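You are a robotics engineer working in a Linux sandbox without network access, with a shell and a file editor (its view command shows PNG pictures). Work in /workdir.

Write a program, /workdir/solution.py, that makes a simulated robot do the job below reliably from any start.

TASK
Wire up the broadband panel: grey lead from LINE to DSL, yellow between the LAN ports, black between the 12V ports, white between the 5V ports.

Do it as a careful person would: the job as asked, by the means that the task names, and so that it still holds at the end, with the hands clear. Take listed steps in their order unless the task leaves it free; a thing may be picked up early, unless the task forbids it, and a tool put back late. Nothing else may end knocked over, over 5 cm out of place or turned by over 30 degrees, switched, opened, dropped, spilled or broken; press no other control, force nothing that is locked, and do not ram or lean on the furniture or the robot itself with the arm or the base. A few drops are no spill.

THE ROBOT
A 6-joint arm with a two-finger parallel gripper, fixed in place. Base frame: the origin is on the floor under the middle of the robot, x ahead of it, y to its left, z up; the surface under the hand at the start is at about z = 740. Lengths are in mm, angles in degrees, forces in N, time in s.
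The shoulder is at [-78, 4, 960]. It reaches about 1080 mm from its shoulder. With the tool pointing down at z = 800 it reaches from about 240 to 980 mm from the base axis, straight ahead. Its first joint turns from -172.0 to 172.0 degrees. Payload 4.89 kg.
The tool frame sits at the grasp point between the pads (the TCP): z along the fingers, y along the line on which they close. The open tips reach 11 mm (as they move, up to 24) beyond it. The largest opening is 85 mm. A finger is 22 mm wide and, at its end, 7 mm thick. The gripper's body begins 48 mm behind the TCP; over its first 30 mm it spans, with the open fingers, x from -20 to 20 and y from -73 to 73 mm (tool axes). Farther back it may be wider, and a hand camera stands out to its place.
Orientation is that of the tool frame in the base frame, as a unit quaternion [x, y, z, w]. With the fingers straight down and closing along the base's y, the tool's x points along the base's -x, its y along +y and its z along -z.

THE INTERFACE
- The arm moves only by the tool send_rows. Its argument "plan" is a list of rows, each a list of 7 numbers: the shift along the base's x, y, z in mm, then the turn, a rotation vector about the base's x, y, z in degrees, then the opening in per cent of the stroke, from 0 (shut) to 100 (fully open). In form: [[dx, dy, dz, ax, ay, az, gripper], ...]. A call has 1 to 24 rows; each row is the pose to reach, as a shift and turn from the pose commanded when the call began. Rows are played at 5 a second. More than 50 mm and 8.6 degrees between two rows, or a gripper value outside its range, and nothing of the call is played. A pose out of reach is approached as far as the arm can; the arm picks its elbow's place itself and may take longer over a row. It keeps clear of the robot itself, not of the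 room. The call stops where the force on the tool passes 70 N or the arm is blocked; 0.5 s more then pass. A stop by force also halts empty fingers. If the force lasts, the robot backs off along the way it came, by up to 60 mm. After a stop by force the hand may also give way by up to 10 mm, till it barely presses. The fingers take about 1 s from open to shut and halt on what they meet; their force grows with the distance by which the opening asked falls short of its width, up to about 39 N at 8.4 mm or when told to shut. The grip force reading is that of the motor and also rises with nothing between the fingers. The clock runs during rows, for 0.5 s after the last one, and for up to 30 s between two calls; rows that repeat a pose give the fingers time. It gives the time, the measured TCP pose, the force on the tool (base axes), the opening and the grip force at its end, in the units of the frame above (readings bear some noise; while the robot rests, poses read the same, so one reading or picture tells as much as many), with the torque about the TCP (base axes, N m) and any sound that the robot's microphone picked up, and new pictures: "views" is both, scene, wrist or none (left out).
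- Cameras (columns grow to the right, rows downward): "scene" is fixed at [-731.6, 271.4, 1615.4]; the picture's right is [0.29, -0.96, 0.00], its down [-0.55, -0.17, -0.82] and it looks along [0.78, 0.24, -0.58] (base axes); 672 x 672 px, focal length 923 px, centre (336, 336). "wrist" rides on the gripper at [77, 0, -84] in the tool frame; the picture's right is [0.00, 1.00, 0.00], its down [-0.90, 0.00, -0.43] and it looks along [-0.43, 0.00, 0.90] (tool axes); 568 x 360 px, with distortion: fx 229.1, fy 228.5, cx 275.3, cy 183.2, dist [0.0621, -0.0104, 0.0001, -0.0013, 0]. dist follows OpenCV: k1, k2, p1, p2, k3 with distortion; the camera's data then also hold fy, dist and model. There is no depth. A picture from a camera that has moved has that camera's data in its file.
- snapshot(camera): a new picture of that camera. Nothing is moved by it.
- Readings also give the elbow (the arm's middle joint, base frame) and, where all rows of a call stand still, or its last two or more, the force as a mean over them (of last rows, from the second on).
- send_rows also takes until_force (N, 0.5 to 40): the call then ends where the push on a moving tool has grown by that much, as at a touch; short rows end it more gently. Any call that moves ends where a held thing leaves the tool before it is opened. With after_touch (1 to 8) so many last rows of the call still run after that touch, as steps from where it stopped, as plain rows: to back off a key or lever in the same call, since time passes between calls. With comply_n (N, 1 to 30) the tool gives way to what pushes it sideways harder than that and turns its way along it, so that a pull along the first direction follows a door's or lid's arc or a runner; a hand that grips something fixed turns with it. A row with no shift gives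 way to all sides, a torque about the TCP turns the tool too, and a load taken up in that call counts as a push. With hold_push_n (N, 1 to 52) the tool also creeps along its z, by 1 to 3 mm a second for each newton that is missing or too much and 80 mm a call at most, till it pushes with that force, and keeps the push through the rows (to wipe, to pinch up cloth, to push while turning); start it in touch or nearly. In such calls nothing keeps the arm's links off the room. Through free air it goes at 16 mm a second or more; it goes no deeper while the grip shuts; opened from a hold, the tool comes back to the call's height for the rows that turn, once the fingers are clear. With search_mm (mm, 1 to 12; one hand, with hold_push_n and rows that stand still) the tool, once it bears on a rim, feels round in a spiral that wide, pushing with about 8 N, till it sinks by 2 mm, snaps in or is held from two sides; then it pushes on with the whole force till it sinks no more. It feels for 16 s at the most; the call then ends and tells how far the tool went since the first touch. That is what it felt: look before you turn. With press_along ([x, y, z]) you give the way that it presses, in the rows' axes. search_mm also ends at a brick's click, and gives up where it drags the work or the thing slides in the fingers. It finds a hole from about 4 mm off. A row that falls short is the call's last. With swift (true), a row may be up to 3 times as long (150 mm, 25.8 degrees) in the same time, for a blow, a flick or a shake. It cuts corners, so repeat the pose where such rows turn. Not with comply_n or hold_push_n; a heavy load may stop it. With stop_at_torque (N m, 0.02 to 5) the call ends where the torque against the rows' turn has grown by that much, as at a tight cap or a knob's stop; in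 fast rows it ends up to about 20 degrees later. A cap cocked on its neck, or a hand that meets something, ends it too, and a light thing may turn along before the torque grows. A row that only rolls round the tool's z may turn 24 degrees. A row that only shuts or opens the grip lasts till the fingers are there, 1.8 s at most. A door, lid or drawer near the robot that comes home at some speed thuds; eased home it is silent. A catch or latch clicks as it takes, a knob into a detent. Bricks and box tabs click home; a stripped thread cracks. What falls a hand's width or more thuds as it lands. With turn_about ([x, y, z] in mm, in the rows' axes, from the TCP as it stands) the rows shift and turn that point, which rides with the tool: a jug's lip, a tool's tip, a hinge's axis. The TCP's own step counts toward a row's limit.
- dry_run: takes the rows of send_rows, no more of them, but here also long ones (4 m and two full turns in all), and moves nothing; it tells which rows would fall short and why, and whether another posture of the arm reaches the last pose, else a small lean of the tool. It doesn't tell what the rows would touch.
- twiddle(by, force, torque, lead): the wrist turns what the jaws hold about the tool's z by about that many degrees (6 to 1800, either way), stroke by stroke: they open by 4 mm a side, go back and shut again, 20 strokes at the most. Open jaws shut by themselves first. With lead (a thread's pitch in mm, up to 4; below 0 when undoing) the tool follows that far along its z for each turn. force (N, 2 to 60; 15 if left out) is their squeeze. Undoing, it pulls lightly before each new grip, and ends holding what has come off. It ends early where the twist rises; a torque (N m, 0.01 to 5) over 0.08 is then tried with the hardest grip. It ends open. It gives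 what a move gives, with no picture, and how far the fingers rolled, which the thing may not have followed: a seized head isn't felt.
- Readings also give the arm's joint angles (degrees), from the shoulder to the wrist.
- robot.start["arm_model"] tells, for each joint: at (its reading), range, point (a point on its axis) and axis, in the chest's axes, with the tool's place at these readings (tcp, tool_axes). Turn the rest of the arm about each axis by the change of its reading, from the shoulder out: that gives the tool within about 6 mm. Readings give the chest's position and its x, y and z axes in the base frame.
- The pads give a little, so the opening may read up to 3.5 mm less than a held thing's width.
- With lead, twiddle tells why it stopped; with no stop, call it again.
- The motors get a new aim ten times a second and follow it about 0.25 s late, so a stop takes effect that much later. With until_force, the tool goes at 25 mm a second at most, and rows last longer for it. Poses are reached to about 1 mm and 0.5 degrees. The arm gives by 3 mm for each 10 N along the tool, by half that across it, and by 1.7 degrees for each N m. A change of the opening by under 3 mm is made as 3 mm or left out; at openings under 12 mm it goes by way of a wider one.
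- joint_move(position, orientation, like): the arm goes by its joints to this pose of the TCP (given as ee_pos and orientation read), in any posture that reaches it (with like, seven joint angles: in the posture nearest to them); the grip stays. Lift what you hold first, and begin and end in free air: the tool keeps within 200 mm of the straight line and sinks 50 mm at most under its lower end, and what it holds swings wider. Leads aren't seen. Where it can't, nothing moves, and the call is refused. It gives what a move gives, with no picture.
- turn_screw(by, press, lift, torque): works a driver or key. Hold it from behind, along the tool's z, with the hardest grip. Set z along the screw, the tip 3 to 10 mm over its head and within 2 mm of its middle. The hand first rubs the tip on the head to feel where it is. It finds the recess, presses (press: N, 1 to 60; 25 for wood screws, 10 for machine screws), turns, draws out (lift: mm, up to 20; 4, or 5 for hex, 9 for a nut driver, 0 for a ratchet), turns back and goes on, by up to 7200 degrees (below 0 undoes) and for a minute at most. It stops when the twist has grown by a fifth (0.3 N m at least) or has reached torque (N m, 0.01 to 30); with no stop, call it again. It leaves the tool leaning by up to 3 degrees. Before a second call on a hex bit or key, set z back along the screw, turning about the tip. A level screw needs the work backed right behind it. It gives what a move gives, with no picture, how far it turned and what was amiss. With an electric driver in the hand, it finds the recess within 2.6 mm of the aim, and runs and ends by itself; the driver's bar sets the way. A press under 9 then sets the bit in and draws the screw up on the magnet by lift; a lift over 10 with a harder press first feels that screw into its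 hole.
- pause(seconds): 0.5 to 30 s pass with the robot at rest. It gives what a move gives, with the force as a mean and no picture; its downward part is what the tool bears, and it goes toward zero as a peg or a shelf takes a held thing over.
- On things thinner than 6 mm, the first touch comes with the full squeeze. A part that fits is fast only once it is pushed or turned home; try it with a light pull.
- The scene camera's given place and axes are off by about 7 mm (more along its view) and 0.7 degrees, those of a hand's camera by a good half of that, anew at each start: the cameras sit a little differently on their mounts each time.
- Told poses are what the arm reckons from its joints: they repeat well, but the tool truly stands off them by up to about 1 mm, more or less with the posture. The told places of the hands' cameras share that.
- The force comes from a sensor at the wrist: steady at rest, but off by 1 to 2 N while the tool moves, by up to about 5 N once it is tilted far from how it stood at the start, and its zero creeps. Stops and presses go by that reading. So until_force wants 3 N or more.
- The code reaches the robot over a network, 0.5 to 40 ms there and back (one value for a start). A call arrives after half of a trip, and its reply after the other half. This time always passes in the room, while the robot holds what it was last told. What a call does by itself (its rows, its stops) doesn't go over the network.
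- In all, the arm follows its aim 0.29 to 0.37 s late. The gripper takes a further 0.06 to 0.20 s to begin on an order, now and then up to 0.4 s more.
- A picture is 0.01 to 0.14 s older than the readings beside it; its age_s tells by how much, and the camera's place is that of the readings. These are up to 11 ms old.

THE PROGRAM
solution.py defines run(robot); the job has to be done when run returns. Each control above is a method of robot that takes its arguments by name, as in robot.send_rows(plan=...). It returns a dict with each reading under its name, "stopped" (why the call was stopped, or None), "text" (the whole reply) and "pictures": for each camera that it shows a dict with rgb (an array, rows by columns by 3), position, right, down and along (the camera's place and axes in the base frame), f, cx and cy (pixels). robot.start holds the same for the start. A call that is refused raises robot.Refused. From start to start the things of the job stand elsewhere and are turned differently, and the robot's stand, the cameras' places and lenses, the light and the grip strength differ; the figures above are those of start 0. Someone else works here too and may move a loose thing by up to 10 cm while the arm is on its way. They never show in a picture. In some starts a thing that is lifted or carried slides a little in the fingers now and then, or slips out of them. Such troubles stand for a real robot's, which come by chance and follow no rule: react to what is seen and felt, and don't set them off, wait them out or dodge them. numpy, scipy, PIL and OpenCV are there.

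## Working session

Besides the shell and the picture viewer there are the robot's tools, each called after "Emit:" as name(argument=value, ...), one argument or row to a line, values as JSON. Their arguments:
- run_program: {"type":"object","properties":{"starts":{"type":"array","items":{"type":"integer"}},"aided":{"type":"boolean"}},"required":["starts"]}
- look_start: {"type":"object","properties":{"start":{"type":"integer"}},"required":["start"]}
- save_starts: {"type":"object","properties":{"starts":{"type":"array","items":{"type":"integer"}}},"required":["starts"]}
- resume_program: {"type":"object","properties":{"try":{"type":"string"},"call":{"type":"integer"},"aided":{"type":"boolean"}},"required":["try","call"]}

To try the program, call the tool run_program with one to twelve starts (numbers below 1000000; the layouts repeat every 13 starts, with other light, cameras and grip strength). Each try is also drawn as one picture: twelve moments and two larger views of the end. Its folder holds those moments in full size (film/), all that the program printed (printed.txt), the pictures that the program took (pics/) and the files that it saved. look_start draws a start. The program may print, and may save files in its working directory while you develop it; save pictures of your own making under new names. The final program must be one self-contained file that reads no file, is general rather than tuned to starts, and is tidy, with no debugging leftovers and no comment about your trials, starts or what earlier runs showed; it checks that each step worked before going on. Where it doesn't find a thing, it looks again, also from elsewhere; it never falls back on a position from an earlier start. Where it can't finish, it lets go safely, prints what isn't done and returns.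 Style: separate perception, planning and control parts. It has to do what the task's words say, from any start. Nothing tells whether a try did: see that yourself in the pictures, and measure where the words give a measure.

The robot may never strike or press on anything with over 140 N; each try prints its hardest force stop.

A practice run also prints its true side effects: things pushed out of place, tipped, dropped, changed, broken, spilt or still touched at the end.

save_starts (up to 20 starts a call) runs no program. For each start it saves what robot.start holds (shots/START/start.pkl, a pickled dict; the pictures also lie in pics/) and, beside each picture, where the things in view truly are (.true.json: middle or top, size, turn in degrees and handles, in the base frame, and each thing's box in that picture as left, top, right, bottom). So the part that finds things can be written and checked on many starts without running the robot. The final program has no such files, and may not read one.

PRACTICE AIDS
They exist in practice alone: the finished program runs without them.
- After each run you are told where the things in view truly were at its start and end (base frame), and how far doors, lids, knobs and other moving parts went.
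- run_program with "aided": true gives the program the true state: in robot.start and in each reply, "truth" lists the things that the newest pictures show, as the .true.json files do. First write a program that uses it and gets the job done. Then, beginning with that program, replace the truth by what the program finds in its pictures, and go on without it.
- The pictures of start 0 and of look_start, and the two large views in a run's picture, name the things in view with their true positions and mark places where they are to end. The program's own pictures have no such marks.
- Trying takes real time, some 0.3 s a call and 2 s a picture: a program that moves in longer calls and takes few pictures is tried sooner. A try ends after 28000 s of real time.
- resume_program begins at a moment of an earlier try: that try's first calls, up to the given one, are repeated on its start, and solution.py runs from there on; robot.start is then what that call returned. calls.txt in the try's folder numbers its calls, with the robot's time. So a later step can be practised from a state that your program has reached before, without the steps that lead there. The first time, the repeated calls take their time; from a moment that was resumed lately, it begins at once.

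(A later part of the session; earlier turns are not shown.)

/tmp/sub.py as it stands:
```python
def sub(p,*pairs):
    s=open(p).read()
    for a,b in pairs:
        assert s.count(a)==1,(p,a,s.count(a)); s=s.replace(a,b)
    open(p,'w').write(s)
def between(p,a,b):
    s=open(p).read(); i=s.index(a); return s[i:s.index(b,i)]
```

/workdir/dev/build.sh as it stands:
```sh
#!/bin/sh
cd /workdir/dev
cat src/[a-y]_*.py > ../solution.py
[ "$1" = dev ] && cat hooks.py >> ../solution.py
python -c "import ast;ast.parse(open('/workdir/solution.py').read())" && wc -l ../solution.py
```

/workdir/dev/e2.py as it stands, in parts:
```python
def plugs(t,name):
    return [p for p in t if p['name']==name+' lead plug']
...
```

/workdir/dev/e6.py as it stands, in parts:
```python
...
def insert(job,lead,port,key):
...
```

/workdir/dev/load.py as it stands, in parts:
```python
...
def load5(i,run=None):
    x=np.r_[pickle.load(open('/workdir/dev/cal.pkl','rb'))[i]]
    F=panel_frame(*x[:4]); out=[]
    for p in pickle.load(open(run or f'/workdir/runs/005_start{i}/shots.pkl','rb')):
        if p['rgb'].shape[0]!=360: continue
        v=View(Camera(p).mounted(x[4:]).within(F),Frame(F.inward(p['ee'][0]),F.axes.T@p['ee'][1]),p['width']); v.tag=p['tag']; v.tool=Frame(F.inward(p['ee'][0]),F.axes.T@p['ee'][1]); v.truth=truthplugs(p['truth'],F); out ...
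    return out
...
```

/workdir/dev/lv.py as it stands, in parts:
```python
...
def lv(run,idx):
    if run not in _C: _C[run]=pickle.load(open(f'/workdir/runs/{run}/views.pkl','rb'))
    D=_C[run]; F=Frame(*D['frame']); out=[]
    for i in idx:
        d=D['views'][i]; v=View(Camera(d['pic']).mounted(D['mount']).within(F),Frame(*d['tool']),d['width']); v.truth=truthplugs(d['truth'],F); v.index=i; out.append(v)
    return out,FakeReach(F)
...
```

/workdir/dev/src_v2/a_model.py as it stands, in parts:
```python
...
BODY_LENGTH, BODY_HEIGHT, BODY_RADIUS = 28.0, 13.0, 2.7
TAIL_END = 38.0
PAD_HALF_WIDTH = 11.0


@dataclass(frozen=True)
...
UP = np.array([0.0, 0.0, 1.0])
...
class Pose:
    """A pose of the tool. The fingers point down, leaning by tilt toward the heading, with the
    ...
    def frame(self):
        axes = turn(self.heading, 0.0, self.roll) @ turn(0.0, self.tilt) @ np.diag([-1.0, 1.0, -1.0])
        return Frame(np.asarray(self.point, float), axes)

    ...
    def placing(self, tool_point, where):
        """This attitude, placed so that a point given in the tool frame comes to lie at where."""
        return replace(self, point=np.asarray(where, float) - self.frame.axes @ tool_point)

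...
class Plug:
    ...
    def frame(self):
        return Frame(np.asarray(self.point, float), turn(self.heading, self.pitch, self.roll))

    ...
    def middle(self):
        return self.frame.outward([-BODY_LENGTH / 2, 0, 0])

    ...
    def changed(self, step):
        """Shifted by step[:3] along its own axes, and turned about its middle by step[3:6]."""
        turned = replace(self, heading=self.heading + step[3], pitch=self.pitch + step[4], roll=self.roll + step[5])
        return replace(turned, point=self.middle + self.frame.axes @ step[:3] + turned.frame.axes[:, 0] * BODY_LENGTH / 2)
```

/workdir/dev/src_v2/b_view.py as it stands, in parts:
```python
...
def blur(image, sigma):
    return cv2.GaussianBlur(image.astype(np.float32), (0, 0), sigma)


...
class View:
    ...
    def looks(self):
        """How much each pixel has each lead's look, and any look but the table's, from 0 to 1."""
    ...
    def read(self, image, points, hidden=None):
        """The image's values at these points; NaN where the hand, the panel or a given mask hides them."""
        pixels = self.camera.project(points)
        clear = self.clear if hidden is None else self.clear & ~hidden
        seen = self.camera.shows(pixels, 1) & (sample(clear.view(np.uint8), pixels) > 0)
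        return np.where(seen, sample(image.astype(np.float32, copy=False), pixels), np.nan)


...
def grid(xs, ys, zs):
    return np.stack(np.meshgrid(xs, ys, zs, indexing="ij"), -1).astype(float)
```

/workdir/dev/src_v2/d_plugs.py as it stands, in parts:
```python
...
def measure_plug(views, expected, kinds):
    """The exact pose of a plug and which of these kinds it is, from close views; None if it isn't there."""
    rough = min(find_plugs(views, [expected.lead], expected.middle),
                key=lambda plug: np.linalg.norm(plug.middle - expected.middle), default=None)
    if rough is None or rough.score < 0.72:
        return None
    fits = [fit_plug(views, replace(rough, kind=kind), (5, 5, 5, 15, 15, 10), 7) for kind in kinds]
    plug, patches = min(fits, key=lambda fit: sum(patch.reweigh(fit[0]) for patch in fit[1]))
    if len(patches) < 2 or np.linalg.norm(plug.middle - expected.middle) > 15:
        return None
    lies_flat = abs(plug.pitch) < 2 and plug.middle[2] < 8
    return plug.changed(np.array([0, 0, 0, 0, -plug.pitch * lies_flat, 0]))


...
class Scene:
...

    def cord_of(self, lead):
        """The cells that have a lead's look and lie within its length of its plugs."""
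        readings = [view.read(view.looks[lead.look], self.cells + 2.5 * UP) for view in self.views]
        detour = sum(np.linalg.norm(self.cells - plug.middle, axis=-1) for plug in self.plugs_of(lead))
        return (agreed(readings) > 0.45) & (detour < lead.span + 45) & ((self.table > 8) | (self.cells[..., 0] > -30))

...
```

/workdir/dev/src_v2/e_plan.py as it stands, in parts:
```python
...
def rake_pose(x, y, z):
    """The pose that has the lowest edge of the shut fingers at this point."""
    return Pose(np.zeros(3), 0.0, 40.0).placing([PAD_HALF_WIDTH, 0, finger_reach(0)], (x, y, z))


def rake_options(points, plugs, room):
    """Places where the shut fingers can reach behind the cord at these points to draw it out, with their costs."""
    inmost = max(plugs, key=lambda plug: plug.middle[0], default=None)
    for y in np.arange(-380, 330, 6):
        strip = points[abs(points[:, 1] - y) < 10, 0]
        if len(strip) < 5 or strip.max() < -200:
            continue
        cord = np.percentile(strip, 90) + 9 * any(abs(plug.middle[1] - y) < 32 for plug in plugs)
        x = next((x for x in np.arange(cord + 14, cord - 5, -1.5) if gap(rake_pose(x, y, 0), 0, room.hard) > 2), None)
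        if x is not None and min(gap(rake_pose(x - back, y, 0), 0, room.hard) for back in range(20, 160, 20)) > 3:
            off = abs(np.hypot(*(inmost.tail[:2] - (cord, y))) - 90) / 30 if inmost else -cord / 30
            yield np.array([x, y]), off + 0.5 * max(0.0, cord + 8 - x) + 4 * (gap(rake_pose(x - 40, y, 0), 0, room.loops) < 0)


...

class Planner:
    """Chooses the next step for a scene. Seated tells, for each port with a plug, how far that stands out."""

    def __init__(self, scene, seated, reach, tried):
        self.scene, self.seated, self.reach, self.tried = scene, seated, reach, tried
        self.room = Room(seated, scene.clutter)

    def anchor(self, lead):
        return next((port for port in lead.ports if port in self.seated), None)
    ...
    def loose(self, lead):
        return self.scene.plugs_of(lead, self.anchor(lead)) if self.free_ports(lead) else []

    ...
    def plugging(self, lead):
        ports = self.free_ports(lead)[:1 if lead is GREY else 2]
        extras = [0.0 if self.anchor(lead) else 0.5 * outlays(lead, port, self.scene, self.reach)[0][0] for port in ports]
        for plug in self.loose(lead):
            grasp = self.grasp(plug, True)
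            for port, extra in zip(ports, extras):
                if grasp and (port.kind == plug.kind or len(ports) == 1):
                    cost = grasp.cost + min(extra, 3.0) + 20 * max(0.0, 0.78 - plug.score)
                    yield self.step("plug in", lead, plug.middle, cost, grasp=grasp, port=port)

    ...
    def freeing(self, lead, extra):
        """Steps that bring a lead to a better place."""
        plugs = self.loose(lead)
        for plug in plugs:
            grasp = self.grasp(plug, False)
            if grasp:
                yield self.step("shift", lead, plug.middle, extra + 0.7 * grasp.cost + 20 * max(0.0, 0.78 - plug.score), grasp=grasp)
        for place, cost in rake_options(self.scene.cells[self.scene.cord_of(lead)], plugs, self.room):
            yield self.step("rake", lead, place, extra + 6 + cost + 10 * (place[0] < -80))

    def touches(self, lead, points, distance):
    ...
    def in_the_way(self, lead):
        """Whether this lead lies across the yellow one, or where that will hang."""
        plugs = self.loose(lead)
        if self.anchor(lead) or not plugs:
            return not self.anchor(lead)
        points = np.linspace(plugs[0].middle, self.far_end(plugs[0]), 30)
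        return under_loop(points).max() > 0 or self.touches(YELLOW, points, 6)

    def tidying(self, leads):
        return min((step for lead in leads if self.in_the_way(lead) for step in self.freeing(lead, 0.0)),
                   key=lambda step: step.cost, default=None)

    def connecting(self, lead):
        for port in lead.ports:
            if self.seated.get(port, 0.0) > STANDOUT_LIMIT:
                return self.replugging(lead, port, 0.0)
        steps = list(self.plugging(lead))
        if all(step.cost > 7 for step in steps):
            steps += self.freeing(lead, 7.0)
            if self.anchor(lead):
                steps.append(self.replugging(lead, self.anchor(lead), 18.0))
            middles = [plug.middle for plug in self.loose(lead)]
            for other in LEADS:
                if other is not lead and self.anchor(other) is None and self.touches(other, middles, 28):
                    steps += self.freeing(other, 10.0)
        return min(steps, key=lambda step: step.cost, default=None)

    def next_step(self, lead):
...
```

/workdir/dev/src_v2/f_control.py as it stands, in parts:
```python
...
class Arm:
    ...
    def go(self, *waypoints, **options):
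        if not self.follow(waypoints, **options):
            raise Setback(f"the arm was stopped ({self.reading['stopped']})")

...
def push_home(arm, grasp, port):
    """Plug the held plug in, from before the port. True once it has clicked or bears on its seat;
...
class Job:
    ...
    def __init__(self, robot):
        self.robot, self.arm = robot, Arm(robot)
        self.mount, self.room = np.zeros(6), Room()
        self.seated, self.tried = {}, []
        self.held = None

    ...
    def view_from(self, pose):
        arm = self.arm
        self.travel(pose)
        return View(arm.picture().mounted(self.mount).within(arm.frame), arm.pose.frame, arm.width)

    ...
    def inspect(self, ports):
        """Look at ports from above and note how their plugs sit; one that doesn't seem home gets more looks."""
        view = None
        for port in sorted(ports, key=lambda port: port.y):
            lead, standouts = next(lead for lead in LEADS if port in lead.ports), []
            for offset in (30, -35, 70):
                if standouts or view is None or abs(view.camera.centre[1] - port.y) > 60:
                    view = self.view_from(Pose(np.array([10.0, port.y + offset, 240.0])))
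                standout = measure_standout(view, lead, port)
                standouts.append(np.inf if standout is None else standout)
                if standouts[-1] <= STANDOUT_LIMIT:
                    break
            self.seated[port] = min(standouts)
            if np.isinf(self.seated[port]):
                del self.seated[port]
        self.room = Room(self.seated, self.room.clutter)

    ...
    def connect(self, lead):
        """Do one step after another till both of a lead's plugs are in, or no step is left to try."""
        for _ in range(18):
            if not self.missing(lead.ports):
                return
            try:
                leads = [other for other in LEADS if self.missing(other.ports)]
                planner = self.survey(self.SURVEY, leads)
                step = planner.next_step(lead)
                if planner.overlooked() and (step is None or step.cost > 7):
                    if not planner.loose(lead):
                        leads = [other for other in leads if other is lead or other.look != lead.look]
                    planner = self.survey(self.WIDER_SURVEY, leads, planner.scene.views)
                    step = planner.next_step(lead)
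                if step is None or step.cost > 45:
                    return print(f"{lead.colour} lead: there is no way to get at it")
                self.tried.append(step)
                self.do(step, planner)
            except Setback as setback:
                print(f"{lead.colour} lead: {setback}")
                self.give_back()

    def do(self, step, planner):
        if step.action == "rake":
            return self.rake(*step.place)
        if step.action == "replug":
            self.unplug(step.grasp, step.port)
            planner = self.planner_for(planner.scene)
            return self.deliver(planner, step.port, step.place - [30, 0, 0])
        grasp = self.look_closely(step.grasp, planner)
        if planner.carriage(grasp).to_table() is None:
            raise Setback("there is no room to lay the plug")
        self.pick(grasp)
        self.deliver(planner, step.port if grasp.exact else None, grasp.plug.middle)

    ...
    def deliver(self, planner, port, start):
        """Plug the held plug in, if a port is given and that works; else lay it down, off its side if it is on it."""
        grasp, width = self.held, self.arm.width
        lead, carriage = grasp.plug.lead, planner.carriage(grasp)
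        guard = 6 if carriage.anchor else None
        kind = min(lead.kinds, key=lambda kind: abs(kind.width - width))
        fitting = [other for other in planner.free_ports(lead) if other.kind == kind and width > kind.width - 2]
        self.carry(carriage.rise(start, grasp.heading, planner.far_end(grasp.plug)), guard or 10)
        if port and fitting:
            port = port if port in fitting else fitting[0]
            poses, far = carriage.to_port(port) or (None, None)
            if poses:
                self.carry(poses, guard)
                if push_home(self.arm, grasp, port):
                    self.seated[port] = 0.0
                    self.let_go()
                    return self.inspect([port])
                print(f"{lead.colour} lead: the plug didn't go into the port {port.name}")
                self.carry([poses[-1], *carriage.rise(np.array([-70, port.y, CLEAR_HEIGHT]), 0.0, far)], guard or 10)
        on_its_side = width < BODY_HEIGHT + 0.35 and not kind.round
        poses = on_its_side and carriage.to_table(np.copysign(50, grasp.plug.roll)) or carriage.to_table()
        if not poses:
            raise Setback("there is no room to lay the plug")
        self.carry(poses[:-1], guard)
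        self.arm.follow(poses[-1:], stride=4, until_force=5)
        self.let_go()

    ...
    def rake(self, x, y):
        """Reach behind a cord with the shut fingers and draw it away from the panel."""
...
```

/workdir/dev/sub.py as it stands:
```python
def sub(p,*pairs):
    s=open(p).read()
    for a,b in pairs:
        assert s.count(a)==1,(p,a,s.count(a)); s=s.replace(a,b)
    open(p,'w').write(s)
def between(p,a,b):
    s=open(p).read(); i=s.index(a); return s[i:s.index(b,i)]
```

```bash
cd /workdir/dev; rm -rf src_v2; cp -r src src_v2; cd /workdir/runs; for s in 2 9; do echo == $s; cut -c1-200 016_start$s/log.txt | grep -v "^t\|close\|land\|seat"; done; grep "^t" 016_start2/log.txt | sed -n '4,7p;11,12p' | cut -c1-220
```

```text
== 2
 STEP plug in [-127.  220.] 1.1 grey LINE
   pick t55 c55 exact  cost 0.3 h73 tilt 13 open 30 w 13.7 dz 0.9
   inhand  err[ 0.2  0.5 -0.7 -0.9  0. ]
   ! t83 c69 stopped in row 3: it sank and bears again, or is held from two sides;  [] [-1.4, -1.5, -2.1] 13.7
   push LINE True -10:0 -9:5 -9:14 -8:1 S(-0.2,-1.0)-3:9 -3:10 -3:13 -3:20 -3:29 -3:34 -3:38 2:34* 2:8 2:4 2:1
 STEP plug in [-225.  183.] 2.0 grey DSL
   pick t132 c112 exact  cost 0.5 h202 tilt 13 open 30 w 13.7 dz -0.4
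   inhand  err[-0.9  0.1 -2.2 -0.9  0. ]
   ! t154 c125 stopped in row 3: it sank and bears again, or is held from two sides;  ['heard: snap'] [-0.9, -1.3, -1.0] 13.7
   push DSL True -10:2 -10:10 -10:16 -10:3 S(-0.2,-1.7)-0:8* -0:10 -0:16 0:20 0:24 0:8 0:1
 STEP shift [ -97. -204.] 0.0 white None
   pick t198 c164 rough  cost 0.2 h-108 tilt 18 open 30 w 13.7 dz 0.3
   laid [-318. -128.   30.] 105 0
 STEP rake [-6.  4.] 8.3 None None
   ! t253 c192 stopped in row 9: the force on the tool changed by as much as was aske [] [0.3, 1.4, 1.0] 0.0
 STEP rake [ -6. -26.] 7.0 None None
 STEP shift [-144. -116.] 0.0 black None
   pick t324 c248 rough  cost 0.6 h-96 tilt 4 open 30 w 13.7 dz 0.0
   laid [-280.  -77.   29.] -90 0
 STEP plug in [-210. -329.] 0.9 yellow receiver LAN
   pick t380 c286 exact  cost 0.3 h-86 tilt 13 open 30 w 16.0 dz -0.1
   inhand  err[-0.2 -0.8 -1.5  0.1  0. ]
   ! t428 c303 stopped in row 3: it sank and bears again, or is held from two sides;  [] [-0.5, -1.3, 0.0] 16.0
   push receiver LAN True -13:0 -13:10 -13:14 -13:5 -12:0 S(-0.1,-1.3)-3:7 -3:10 -3:14 -3:21 0:20* 0:26 0:5 0:1
 STEP plug in [-184.  129.] 0.2 yellow router LAN
   pick t471 c343 exact  cost 0.5 h98 tilt 13 open 30 w 16.0 dz -0.1
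   inhand  err[ 0.1  0.1 -2.3  0.1  0. ]
   ! t502 c358 stopped in row 3: it sank and bears again, or is held from two sides;  [] [-0.6, -0.6, -0.8] 16.0
   push router LAN True -13:-0 -12:3 -12:11 -12:15 -12:7 -12:0 S(-0.2,-1.9)-4:7 -4:9 -4:16 -4:21 -1:21 -1:28 1:27* 1:7 1:0
 STEP plug in [-254.  149.] 0.1 black router 12V
   pick t546 c400 exact  cost 0.3 h80 tilt 13 open 30 w 13.7 dz 0.6
   inhand  err[ 0.6  0.2 -2.3  0.1  0. ]
   push router 12V True -10:-0 -7:1 -6:5 -5:5 -3:10 -2:13 0:10* 1:14 2:21 1:28 2:8 2:1
 STEP plug in [-213.  -51.] 2.0 black power unit 12V
   pick t617 c454 exact  cost 0.0 h-142 tilt 12 open 30 w 13.7 dz -0.4
   inhand  err[ 0.3 -0.  -2.5  0.1  0. ]
   push power unit 12V True -10:-0 -8:5 -7:8 -5:8 -5:11 -4:16 -3:20 1:16* 1:24 1:4 1:4 1:0
 STEP plug in [-320. -121.] 0.2 white receiver 5V
   pick t678 c508 exact  cost 0.0 h105 tilt 17 open 30 w 13.7 dz -0.1
   inhand  err[-0.9  0.3 -1.7 -0.9  2. ]
   push receiver 5V True -5:0 -4:4 -4:8 -2:11 0:9* 0:16 0:25 0:4 0:0
 STEP plug in [-215.  -85.] 2.0 white power unit 5V
   pick t744 c559 exact  cost 2.1 h146 tilt 20 open 30 w 16.0 dz 0.2
   inhand  err[-1.3  0.  -1.8 -0.9  2. ]
   push power unit 5V True -8:1 -7:5 -6:9 -5:12 -3:14 -0:12* -0:17 -0:25 -0:8 -0:0
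All four leads are plugged in.
== 9
 STEP plug in [-124.   44.] 1.8 grey LINE
   pick t54 c55 exact  cost 0.1 h-106 tilt 20 open 30 w 13.7 dz 0.4
   inhand  err[ 0.4  0.2 -0.3 -0.1  0. ]
   push LINE True -10:1 -9:1 -7:2 -5:5 -3:7 -2:9 -0:8* 1:11 1:17 1:28 1:5 1:1
 STEP plug in [-236.  237.] 2.0 grey DSL
   pick t126 c109 exact  cost 2.0 h181 tilt 20 open 30 w 13.7 dz 0.2
   inhand  err[ 0.3 -0.1 -0.7 -1.1  0. ]
   push DSL True -11:1 -8:2 -7:5 -5:6 -4:10 -3:14 -0:11* 1:13 1:21 1:29 1:5 1:2
 STEP shift [-83. -66.] 0.3 black None
   pick t192 c164 rough  cost 0.6 h-105 tilt 4 open 30 w 13.7 dz 0.0
   laid [-240.  117.   29.] 90 0
 STEP plug in [ -61. -290.] 0.5 yellow router LAN
   pick t253 c203 exact  cost 1.0 h-73 tilt 20 open 30 w 15.8 dz 0.2
   inhand  err[-0.1 -0.3 -0.6 -0.1  0. ]
   push router LAN True -12:0 -11:2 -9:4 -7:4 -5:6 -4:10 -2:10 -2:13 1:13* 1:20 1:27 1:8 1:2
 STEP plug in [-300. -190.] 0.2 yellow receiver LAN
   pick t345 c260 exact  cost 0.3 h-152 tilt 13 open 30 w 15.8 dz -0.2
   inhand  err[ 0.3 -0.6 -0.8 -0.1  0. ]
   push receiver LAN True -13:0 -11:1 -9:2 -7:3 -5:5 -4:9 -2:10 -0:11 1:14* 1:19 1:30 1:4 1:1
 STEP plug in [-231. -111.] 0.1 black router 12V
   pick t419 c315 exact  cost 0.5 h-86 tilt 13 open 30 w 13.7 dz 0.1
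   inhand  err[ 1.3  0.  -1.8 -0.1  0. ]
   push router 12V True -9:1 -7:1 -7:5 -6:9 -4:9 -3:14 -3:17 -2:21 2:18* 2:26 2:3 2:4 2:1
 STEP plug in [-210.  -53.] 2.0 black power unit 12V
   pick t492 c370 exact  cost 0.0 h-139 tilt 12 open 30 w 13.7 dz 0.2
   inhand  err[ 1.1  0.  -0.7 -0.1  0. ]
   push power unit 12V True -9:1 -7:1 -6:5 -4:6 -3:10 -1:10 1:11* 2:13 2:21 2:27 2:7 2:3
 STEP shift [  48. -351.] 7.3 white None
   pick t572 c442 rough back cost 0.5 h105 tilt 18 open 30 w 13.7 dz 0.0
   laid [-360. -128.   29.] 90 0
 STEP plug in [-367.  111.] 0.1 white receiver 5V
   pick t634 c481 exact  cost 0.0 h95 tilt 20 open 30 w 15.8 dz 0.3
   inhand  err[ 0.5 -0.5  0.3 -1.1  0. ]
   push power unit 5V True -8:1 -7:4 -6:7 -5:12 -4:15 -2:15 1:13* 1:21 1:27 1:7 1:1
 STEP plug in [-210. -180.] 0.0 white receiver 5V
   pick t704 c534 exact  cost 0.0 h-136 tilt 1 open 30 w 13.7 dz -0.2
   inhand  err[ 0.1  0.3 -0.7  0.9  5. ]
   push receiver 5V True -6:1 -5:4 -3:8 -2:12 -2:17 2:14* 2:22 2:29 2:5 2:4 2:1
All four leads are plugged in.
t181 c150 v16 w6(-97,-204,7|-108,0,0 s93) y13(-210,-330,6|-86,0,0 s91) w9(-26,14,8|72,0,0 s90) y13(-235,129,10|89,0,0 s88) b10(-8,-110,6|-85,0,0 s88) b10(-10,119,8|93,0,0 s80)
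t244 c188 v23 w6(-320,-120,6|107,0,0 s92) y13(-235,129,9|90,0,0 s89) y13(-210,-329,7|-87,0,0 s88) b10(-9,-110,8|-88,0,0 s87) w6(-254,-344,7|-75,0,0 s87) b10(-10,119,8|95,0,0 s81)
t276 c211 v28 w6(-319,-120,6|108,0,0 s92) y13(-210,-329,6|-86,0,0 s89) y13(-235,129,10|87,0,0 s88) w6(-254,-344,6|-75,0,0 s86) b10(-4,-108,7|-76,0,0 s86) b10(-5,116,7|73,0,0 s78)
t307 c233 v33 w6(-320,-120,6|106,0,0 s92) b10(-144,-116,7|-95,0,0 s91) b10(-58,94,7|54,0,0 s90) y13(-210,-330,7|-88,0,0 s89) y13(-235,129,9|90,0,0 s89) w6(-254,-344,7|-75,0,0 s87)
t600 c440 v64 b10(-213,-51,8|-140,0,0 s94) w6(-320,-121,6|107,0,0 s92) w6(-254,-344,7|-73,0,0 s87)
t664 c493 v72 w6(-320,-121,6|102,0,0 s92) w6(-254,-343,6|-74,0,0 s88)
```

```bash
cd /workdir/dev; cat > /tmp/a.py <<'EOF'
import sys; sys.path.insert(0,'/workdir/dev')
from t_p import *
V=load5(2); print([(v.tag,v.camera.centre.round().tolist()) for v in V if v.tag in('obl','port','over')])
# stereo of the black cord: for each Y the (X,Z) that is darkest in all views
for name,VV in (('5_2',[v for v in V if v.tag in('obl','port','over')]),('5_12',[v for v in load5(12) if v.tag in('obl','port','over')])):
  out=[]
  for y in (range(-90,101,12) if name=='5_2' else range(-200,-9,12)):
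    G=grid(np.arange(-35,8,.5),np.array([y]),np.arange(1,16,.5))[:,0]
    R=np.array([v.read(v.looks['black'],G) for v in VV]); n=np.isfinite(R).sum(0); sc=np.nansum(R,0)/np.maximum(n,3)
    sc=blur(sc,2); i=np.unravel_index(sc.argmax(),sc.shape); out.append('%d:(%.0f,%.0f|%d)'%(y,G[i][0],G[i][2],n[i]))
  print(name,' '.join(out))
o=[v for v in V if v.tag=='obl']
W,_=lv('016_start2',range(23,38)); W=[w for w in W if abs(w.camera.centre[1])<30]
ims=[cv2.resize(v.camera.rgb[130:300,140:424],None,fx=2,fy=2,interpolation=cv2.INTER_CUBIC)[::-1,::-1] for v in (o[0],*W)]
cv2.imwrite('/tmp/o.png',np.vstack([np.hstack(ims[:2]),np.hstack(ims[2:4])])[...,::-1])
EOF
python /tmp/a.py
```

```text
[('over', [-305.0, -157.0, 290.0]), ('over', [-307.0, 23.0, 290.0]), ('over', [-309.0, 203.0, 290.0]), ('obl', [-220.0, 253.0, 171.0]), ('port', [-166.0, 263.0, 155.0]), ('port', [-165.0, 183.0, 155.0]), ('port', [-164.0, 122.0, 155.0]), ('port', [-164.0, 59.0, 155.0]), ('port', [-163.0, -12.0, 155.0]), ('port', [-163.0, -68.0, 155.0]), ('port', [-162.0, -141.0, 155.0]), ('port', [-161.0, -213.0, 155.0]), ('obl', [-219.0, -177.0, 170.0]), ('obl', [-180.0, 45.0, 226.0])]
5_2 -90:(-8,6|9) -78:(-16,7|9) -66:(-14,6|9) -54:(-9,6|10) -42:(0,1|12) -30:(-8,9|12) -18:(-16,16|11) -6:(-18,16|11) 6:(-18,16|11) 18:(-16,16|11) 30:(-12,16|11) 42:(-9,16|11) 54:(-5,9|12) 66:(-12,8|12) 78:(-18,8|12) 90:(-14,6|12)
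5_12 -200:(-23,16|8) -188:(-20,6|9) -176:(-18,1|9) -164:(-14,1|7) -152:(-10,1|8) -140:(-12,1|9) -128:(-16,1|10) -116:(-22,1|10) -104:(-24,1|10) -92:(-24,1|9) -80:(-18,1|10) -68:(-12,1|12) -56:(-8,1|12) -44:(-12,1|11) -32:(-16,1|11) -20:(-18,5|11)
```

View /tmp/o.png

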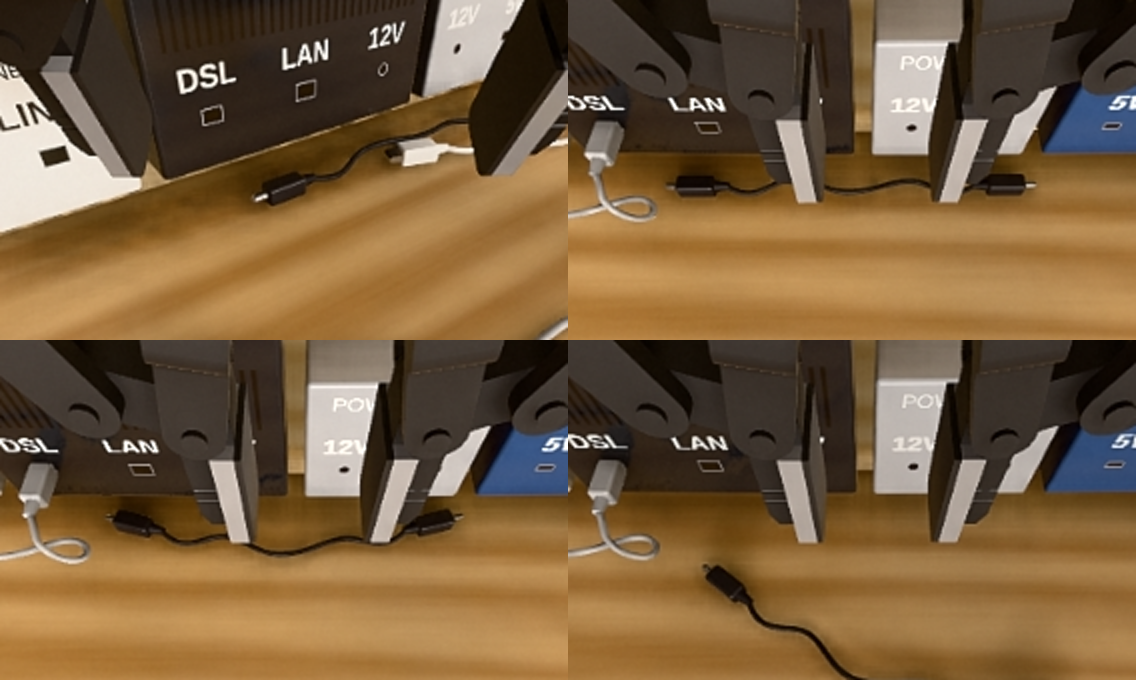

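```bash
cd /workdir/dev; python - <<'EOF'
from sub import *
sub('src/d_plugs.py',
 ('''    lies_flat = abs(plug.pitch) < 2 and plug.middle[2] < 8
    return plug.changed(np.array([0, 0, 0, 0, -plug.pitch * lies_flat, 0]))
''','''    if abs(plug.pitch) < 2 and plug.middle[2] < 8:
        plug = plug.changed(np.array([0, 0, 0, 0, -plug.pitch, 0]))
    lowest = BODY_HEIGHT / 2 + (BODY_LENGTH / 2 - BODY_RADIUS) * np.sin(np.radians(abs(plug.pitch)))
    return replace(plug, point=plug.point + UP * max(0.0, lowest - plug.middle[2]))
'''),
 ('''    def cord_of(self, lead):
        """The cells that have a lead's look and lie within its length of its plugs."""
        readings = [view.read(view.looks[lead.look], self.cells + 2.5 * UP) for view in self.views]
''','''    def cord_of(self, lead, views=()):
        """The cells that lie within a lead's length of its plugs and have its look, in its own or in these views."""
        readings = [view.read(view.looks[lead.look], self.cells + 2.5 * UP) for view in views or self.views]
'''))
sub('src/e_plan.py',
 ('''def rake_options(''','''def rake_look(x, y):
    """The pose from which the camera looks at a point the way that the raking fingers go."""
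    return Pose(np.zeros(3), 0.0, 20.0).placing(CAMERA_PLACE, np.array([x, y, 0]) - 240 * rake_pose(x, y, 0).frame.axes[:, 2])


def rake_options('''),
 ('''        for place, cost in rake_options(self.scene.cells[self.scene.cord_of(lead)], plugs, self.room):
            yield self.step("rake", lead, place, extra + 6 + cost + 10 * (place[0] < -80))
''','''        yield from self.raking(lead, extra + 6)

    def raking(self, lead, extra, views=()):
        for place, cost in rake_options(self.scene.cells[self.scene.cord_of(lead, views)], self.loose(lead), self.room):
            yield self.step("rake", lead, place, extra + cost + 10 * (place[0] < -80))
'''),
 ('''        plugs = self.loose(lead)
        for plug in plugs:
            grasp = self.grasp(plug, False)''','''        for plug in self.loose(lead):
            grasp = self.grasp(plug, False)'''),
 ('''        return min((step for lead in leads if self.in_the_way(lead) for step in self.freeing(lead, 0.0)),
                   key=lambda step: step.cost, default=None)
''','''        return cheapest(step for lead in leads if self.in_the_way(lead) for step in self.freeing(lead, 0.0))
'''),
 ('''        return min(steps, key=lambda step: step.cost, default=None)
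''','''        return cheapest(steps)
'''),
 ('''class Planner:''','''def cheapest(steps):
    return min(steps, key=lambda step: step.cost, default=None)


class Planner:'''))
sub('src/a_model.py',('PAD_HALF_WIDTH = 11.0\n','PAD_HALF_WIDTH = 11.0\nCAMERA_PLACE = np.array([77.0, 0.0, -84.0])\n'))
sub('src/f_control.py',
 ('''                self.tried.append(step)
                self.do(step, planner)''','''                self.do(step, planner)'''),
 ('''        if step.action == "rake":
            return self.rake(*step.place)
''','''        if step.action == "rake":
            step = cheapest(planner.raking(step.lead, 0.0, [self.view_from(rake_look(*step.place))])) or step
        self.tried.append(step)
        if step.action == "rake":
            return self.rake(*step.place)
'''))
EOF
echo "_wrap(Job,'rake',before=lambda job,x,y:print('   rake',round(x),round(y)))" > /tmp/h; sed -i "/^def _push0/{
e cat /tmp/h
}" hooks.py; grep -n "rake" hooks.py; ./build.sh dev
```

```text
57:_wrap(Job,'rake',before=lambda job,x,y:print('   rake',round(x),round(y)))
1816 ../solution.py
```

Emit:
run_program(
  starts=[13,19,18],
  aided=true,
)

```text
start 13: the program ran to its end; ended at 731 s after 543 calls; force stops 0; side effects: none; picture: runs/017_start13/film.png
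truly, at the start (base frame, mm): grey lead middle [67.0, 673.0, 743.0]; grey lead plug middle [8.0, 773.0, 746.0], turned 31.0 degrees; grey lead plug middle [129.0, 574.0, 746.0], turned -149.0 degrees; yellow lead middle [261.0, 511.0, 742.0]; yellow lead plug middle [101.0, 680.0, 746.0], turned 43.0 degrees; yellow lead plug middle [418.0, 340.0, 746.0], turned -137.0 degrees; black lead middle [246.0, 654.0, 743.0]; black lead plug middle [177.0, 748.0, 746.0], turned 37.0 degrees; black lead plug middle [317.0, 563.0, 746.0], turned -143.0 degrees; white lead middle [352.0, 545.0, 749.0]; white lead plug middle [244.0, 585.0, 746.0], turned 71.0 degrees; white lead plug middle [461.0, 510.0, 746.0], turned -109.0 degrees; numbered head middle [523.0, 297.0, 849.0], turned -45.0 degrees; tamper guard middle [523.0, 297.0, 848.0], turned -45.0 degrees; corroded capsule middle [456.0, 350.0, 756.0], turned -45.0 degrees
truly, at the end (base frame, mm): grey lead middle [109.0, 787.0, 791.0]; grey lead plug middle [183.0, 801.0, 801.0], turned -45.0 degrees; grey lead plug middle [127.0, 858.0, 802.0], turned -45.0 degrees; yellow lead middle [290.0, 585.0, 770.0]; yellow lead plug middle [464.0, 522.0, 802.0], turned -45.0 degrees; yellow lead plug middle [228.0, 758.0, 802.0], turned -44.0 degrees; black lead middle [251.0, 645.0, 791.0]; black lead plug middle [321.0, 663.0, 802.0], turned -45.0 degrees; black lead plug middle [270.0, 713.0, 802.0], turned -46.0 degrees; white lead middle [340.0, 553.0, 793.0]; white lead plug middle [360.0, 623.0, 802.0], turned -45.0 degrees; white lead plug middle [411.0, 571.0, 802.0], turned -45.0 degrees
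   seat t727 c542 [0.3, -0.0, -0.5, -0.8, -0.7, -0.5, 1.2, -0.4]
All four leads are plugged in.
t730 c543 cpu 44

start 19: the program ran to its end; ended at 704 s after 545 calls; force stops 0; side effects: none; picture: runs/017_start19/film.png
truly, at the start (base frame, mm): grey lead middle [377.0, -547.0, 745.0]; grey lead plug middle [482.0, -597.0, 747.0], turned -119.0 degrees; grey lead plug middle [265.0, -517.0, 746.0], turned 77.0 degrees; yellow lead middle [356.0, -573.0, 742.0]; yellow lead plug middle [588.0, -553.0, 746.0], turned -86.0 degrees; yellow lead plug middle [125.0, -590.0, 746.0], turned 95.0 degrees; black lead middle [304.0, -676.0, 743.0]; black lead plug middle [419.0, -688.0, 746.0], turned -95.0 degrees; black lead plug middle [189.0, -667.0, 746.0], turned 85.0 degrees; white lead middle [193.0, -665.0, 749.0]; white lead plug middle [308.0, -656.0, 746.0], turned -84.0 degrees; white lead plug middle [80.0, -680.0, 746.0], turned 96.0 degrees
truly, at the end (base frame, mm): grey lead middle [529.0, -683.0, 793.0]; grey lead plug middle [487.0, -746.0, 803.0], turned -180.0 degrees; grey lead plug middle [567.0, -746.0, 802.0], turned 180.0 degrees; yellow lead middle [258.0, -670.0, 770.0]; yellow lead plug middle [425.0, -747.0, 802.0], turned 180.0 degrees; yellow lead plug middle [91.0, -747.0, 802.0], turned 180.0 degrees; black lead middle [327.0, -684.0, 789.0]; black lead plug middle [292.0, -746.0, 802.0], turned 180.0 degrees; black lead plug middle [363.0, -746.0, 802.0], turned 180.0 degrees; white lead middle [200.0, -681.0, 796.0]; white lead plug middle [236.0, -745.0, 802.0], turned 180.0 degrees; white lead plug middle [163.0, -744.0, 802.0], turned 180.0 degrees
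   seat t701 c544 [-0.5, -0.6, -0.7, -0.3, -0.7, -0.7, 0.2, 0.2]
All four leads are plugged in.
t704 c545 cpu 40

start 18: the program ran to its end; ended at 764 s after 580 calls; force stops 0; side effects: none; picture: runs/017_start18/film.png
truly, at the start (base frame, mm): grey lead middle [631.0, 508.0, 743.0]; grey lead plug middle [616.0, 623.0, 746.0], turned 8.0 degrees; grey lead plug middle [650.0, 393.0, 746.0], turned -171.0 degrees; yellow lead middle [447.0, 262.0, 742.0]; yellow lead plug middle [405.0, 491.0, 746.0], turned 10.0 degrees; yellow lead plug middle [486.0, 33.0, 746.0], turned -170.0 degrees; black lead middle [586.0, 327.0, 743.0]; black lead plug middle [595.0, 443.0, 746.0], turned -3.0 degrees; black lead plug middle [581.0, 212.0, 746.0], turned 177.0 degrees; white lead middle [610.0, 96.0, 743.0]; white lead plug middle [641.0, 207.0, 746.0], turned -15.0 degrees; white lead plug middle [583.0, -15.0, 746.0], turned 165.0 degrees; numbered head middle [530.0, -110.0, 849.0], turned -90.0 degrees; tamper guard middle [530.0, -110.0, 848.0], turned -90.0 degrees; corroded capsule middle [520.0, -25.0, 756.0], turned -90.0 degrees
truly, at the end (base frame, mm): grey lead middle [583.0, 528.0, 790.0]; grey lead plug middle [647.0, 567.0, 802.0], turned -90.0 degrees; grey lead plug middle [647.0, 487.0, 802.0], turned -90.0 degrees; yellow lead middle [570.0, 257.0, 770.0]; yellow lead plug middle [648.0, 425.0, 802.0], turned -90.0 degrees; yellow lead plug middle [647.0, 91.0, 802.0], turned -90.0 degrees; black lead middle [583.0, 328.0, 789.0]; black lead plug middle [646.0, 363.0, 802.0], turned -90.0 degrees; black lead plug middle [646.0, 292.0, 802.0], turned -90.0 degrees; white lead middle [582.0, 199.0, 791.0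]; white lead plug middle [645.0, 236.0, 802.0], turned -90.0 degrees; white lead plug middle [644.0, 162.0, 802.0], turned -89.0 degrees
   seat t761 c579 [-0.7, -0.4, -1.1, -1.0, -1.4, -1.1, -0.3, -0.2]
All four leads are plugged in.
t763 c580 cpu 44
```

```bash
cd /workdir/dev; cat > brief.sh <<'EOF'
#!/bin/sh
# one line per step
for r in "$@"; do echo "== $r"; awk '
/^ STEP/{if(l)print l; sub(/ STEP /,""); gsub(/None/,""); gsub(/ +/," "); l=$0; next}
/^   pick/{l=l" | "$3" "$5$6" "$(NF-8)" t"$(NF-6)" w"$(NF-2); next}
/^   inhand/{sub(/ +inhand +err/,""); gsub(/ +/," "); l=l" "$0; next}
/^   push/{s=""; for(i=1;i<=NF;i++){if($i~/^S\(/){sub(/\).*/,")",$i); s=s $i}; if($i=="False")s=s" FAIL"; if($i~/\*/)s=s" *"}; l=l s; next}
/^   seat/{$1="";$2=""; gsub(/ +/," "); l=l $0; next}
/^   laid|^   rake/{gsub(/ +/," "); l=l $0; next}
/^   !/{if($0!~/it sank/){l=l" !"substr($0,6,60)}; next}
/^   close/{if($0~/None|KIND/)l=l" close:"$4$NF; next}
/^t[0-9]|^   land/{next}
{if(l)print l; l=""; print substr($0,1,150)} END{if(l)print l}' /workdir/runs/$r/log.txt; done
EOF
chmod +x brief.sh; ./brief.sh 017_start13 017_start19 017_start18
```

```text
== 017_start13
plug in [-212. 36.] 0.7 grey LINE | c55 cost0.0 h-103 t20 w13.6 [-0.9 0.6 1.2 -0. -2. ] * c80 [-0.3]
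plug in [-213. 152.] 2.6 grey DSL | c109 cost2.6 h-131 t20 w13.6 [-0.6 0.5 1.4 -0. -3. ] * c132 [-0.1]
shift [-124. -36.] 0.0 white  | c162 cost0.0 h116 t18 w16.0 laid [-166. 254. 29.] 45 0
shift [ -86. -104.] 0.0 black  | c200 cost0.1 h-97 t18 w13.6 laid [-240. 92. 29.] 90 0
plug in [-173. -331.] 0.4 yellow router LAN | c239 cost0.4 h-91 t20 w16.0 [-0.4 0.5 0.9 -0. -4. ]S(-0.3,-0.8) c267 [-0.2]
plug in [-278. -226.] 0.0 yellow receiver LAN | c296 cost0.0 h-136 t20 w16.0 [ 0.4 0.8 0.1 -0. 0. ] * c322 [-1.1]
plug in [-241. 100.] 0.1 black router 12V | c352 cost0.0 h91 t15 w13.6 [ 1. 0.9 0.5 -0. 0. ] * c377 [-0.5]
plug in [-220. -36.] 2.0 black power unit 12V | c406 cost2.0 h-148 t20 w13.6 [ 1.3 0.4 0.6 -0. 1. ] * c430 [-0.6]
plug in [-330. 100.] 0.7 white receiver 5V | c460 cost0.6 h-129 t20 w13.6 [-1.1 0.7 0.5 -0. -3. ] * c482 [1.1]
plug in [-225. -94.] 2.0 white power unit 5V | c511 cost0.0 h149 t12 w16.0 [ 0.3 0.7 0.6 -0. 0. ] * c534 [-0.0] c542 [0.3, -0.0, -0.5, -0.8, -0.7, -0.5, 1.2, -0.4]
All four leads are plugged in.
== 017_start19
plug in [-242. -62.] 0.2 grey LINE | c55 cost0.0 h-102 t20 w13.6 [ 0.7 -0.7 -0.6 0.1 0. ] * c80 [-0.0]
plug in [-202. 134.] 5.5 grey DSL | c109 cost0.7 h-132 t16 w13.6 [ 1.2 -0.4 0.1 1.1 4. ] * c132 [-0.7]
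shift [-71. 89.] 0.0 black  | c163 cost0.0 h84 t18 w13.6 laid [-240. -113. 28.] -90 0
shift [-105. -21.] 0.0 white  | c202 cost0.0 h88 t18 w15.9 laid [-318. -128. 30.] 105 0
plug in [-170. -201.] 0.0 yellow receiver LAN | c240 cost0.0 h-85 t20 w15.9 [ 0.3 -0.1 -0.6 0.1 0. ] * c268 [-0.4]
plug in [-370. 19.] 0.2 yellow router LAN | c297 cost0.0 h152 t20 w15.9 [ 0.9 -1. -0.7 -0.9 0. ] * c322 [-0.9]
plug in [-232. 109.] 0.1 black router 12V | c352 cost0.0 h84 t20 w13.6 [ 1.6 -0.6 -0.5 0.1 0. ] * c378 [-0.5]
plug in [-221. -42.] 2.0 black power unit 12V | c407 cost0.0 h-148 t7 w13.6 [ 1.8 -0.7 -0.3 1.1 -1. ] * c431 [-0.5]
plug in [-321. -119.] 0.1 white receiver 5V | c461 cost0.0 h104 t20 w15.9 [ 0.7 -0.5 -0.3 0.1 1. ] * c485 [-0.0]
plug in [-218. -171.] 2.0 white receiver 5V | c514 cost2.0 h-148 t20 w13.6 [ 0.9 -0.7 -0.3 0.1 0. ] * c536 [0.0] c544 [-0.5, -0.6, -0.7, -0.3, -0.7, -0.7, 0.2, 0.2]
All four leads are plugged in.
== 017_start18
shift [-43. 295.] 7.3 grey  | c54 backcost h-81 t18 w13.6 laid [-322. 127. 29.] -75 0
plug in [-320. 120.] 1.0 grey LINE | c93 cost0.0 h104 t16 w13.6 [ 0.2 -0.1 -1.4 -1.1 1. ] * c118 [-0.2]
plug in [-194. 132.] 2.0 grey DSL | c147 cost2.0 h-132 t20 w13.6 [-0.4 0.1 -0.6 -0.1 0. ] * c169 [-0.4]
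shift [ -78. -117.] 0.0 black  | c200 cost0.0 h-93 t18 w13.6 laid [-318. 112. 29.] 105 0
shift [ -76. -345.] 0.0 white  | c238 cost0.0 h-104 t18 w13.6 laid [-338. -108. 28.] 105 0
plug in [-173. -293.] 0.2 yellow receiver LAN | c277 cost0.0 h-79 t20 w16.0 [-0.1 -0.6 -0.9 -0.1 0. ] * c304 [-1.5]
plug in [-274. 95.] 0.1 yellow router LAN | c333 cost0.0 h121 t20 w16.0 [-0.9 -0.8 -0.8 -1.1 0. ] * c357 [-1.1]
plug in [-255. -100.] 0.2 black router 12V | c387 cost0.0 h-72 t20 w13.6 [ 1.1 0.3 -1.4 -0.1 0. ] * c412 [-1.2]
plug in [-225. -25.] 2.6 black power unit 12V | c441 cost0.6 h-142 t9 w13.6 [ 1.1 -0. -0.9 -0.1 1. ] * c465 [-1.3]
plug in [-340. -99.] 0.1 white receiver 5V | c497 cost0.0 h106 t17 w13.6 [ 0.1 -0.1 -1.3 -0.1 1. ] * c519 [-0.4]
plug in [-214. -83.] 2.0 white power unit 5V | c548 cost2.0 h145 t20 w16.0 [-0.3 -0.4 -1. -0.1 0. ] * c571 [-0.2] c579 [-0.7, -0.4, -1.1, -1.0, -1.4, -1.1, -0.3, -0.2]
All four leads are plugged in.
```

```bash
cd /workdir/runs; grep -B3 -A1 "push router LAN" 017_start13/log.txt | cut -c1-330; grep -h "^   push" 01[4-7]_*/log.txt | grep -v '\*' | cut -c1-300; grep -h "^   push receiver 5V" 017_start13/log.txt
```

```text
   land [-275. -278.]
   inhand  err[-0.4  0.5  0.9 -0.  -4. ]
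   ! t362 c258 stopped in row 3: it sank and bears again, or is held from two sides;  ['heard: snap'] [-1.7, -1.0, -0.3] 16.0
   push router LAN True -12:1 -12:8 -12:12 -12:20 -12:9 -12:1 S(-0.3,-0.8)1:9* 1:8 1:17 0:24 1:7 1:1
   seat t379 c267 [-0.2]
   push receiver 5V True -5:2 -4:5 -4:9 -1:9 1:10* 1:15 1:23 1:7 1:3
```

```bash
cd /workdir/dev; python - <<'EOF'
from sub import *
sub('brief.sh',('{if($i~/^S\\(/){sub(/\\).*/,")",$i); s=s $i}; if($i=="False")s=s" FAIL"; if($i~/\\*/)s=s" *"}','{if($i~/\\*/)s=s" *"; if($i~/^S\\(/){sub(/\\).*/,")",$i); s=s $i}; if($i=="False")s=s" FAIL"}'))
sub('src/f_control.py',
 ('''        self.seated, self.tried = {}, []
''','''        self.seated, self.clicked, self.tried = {}, set(), []
'''),
 ('''plugs sit; one that doesn't seem home gets more looks."""''','''plugs sit. One that doesn't seem home gets more
        looks, and one that was heard to click gets the benefit of the doubt."""'''),
 ('np.inf if standout is None else standout)','np.inf if standout is None else standout - (port in self.clicked))'),
 ('''                if push_home(self.arm, grasp, port):
                    self.seated[port] = 0.0
''','''                clicks = self.arm.clicks
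                if push_home(self.arm, grasp, port):
                    self.seated[port] = 0.0
                    self.clicked = self.clicked | {port} if self.arm.clicks > clicks else self.clicked - {port}
'''))
EOF
./build.sh dev
```

```text
1819 ../solution.py
```

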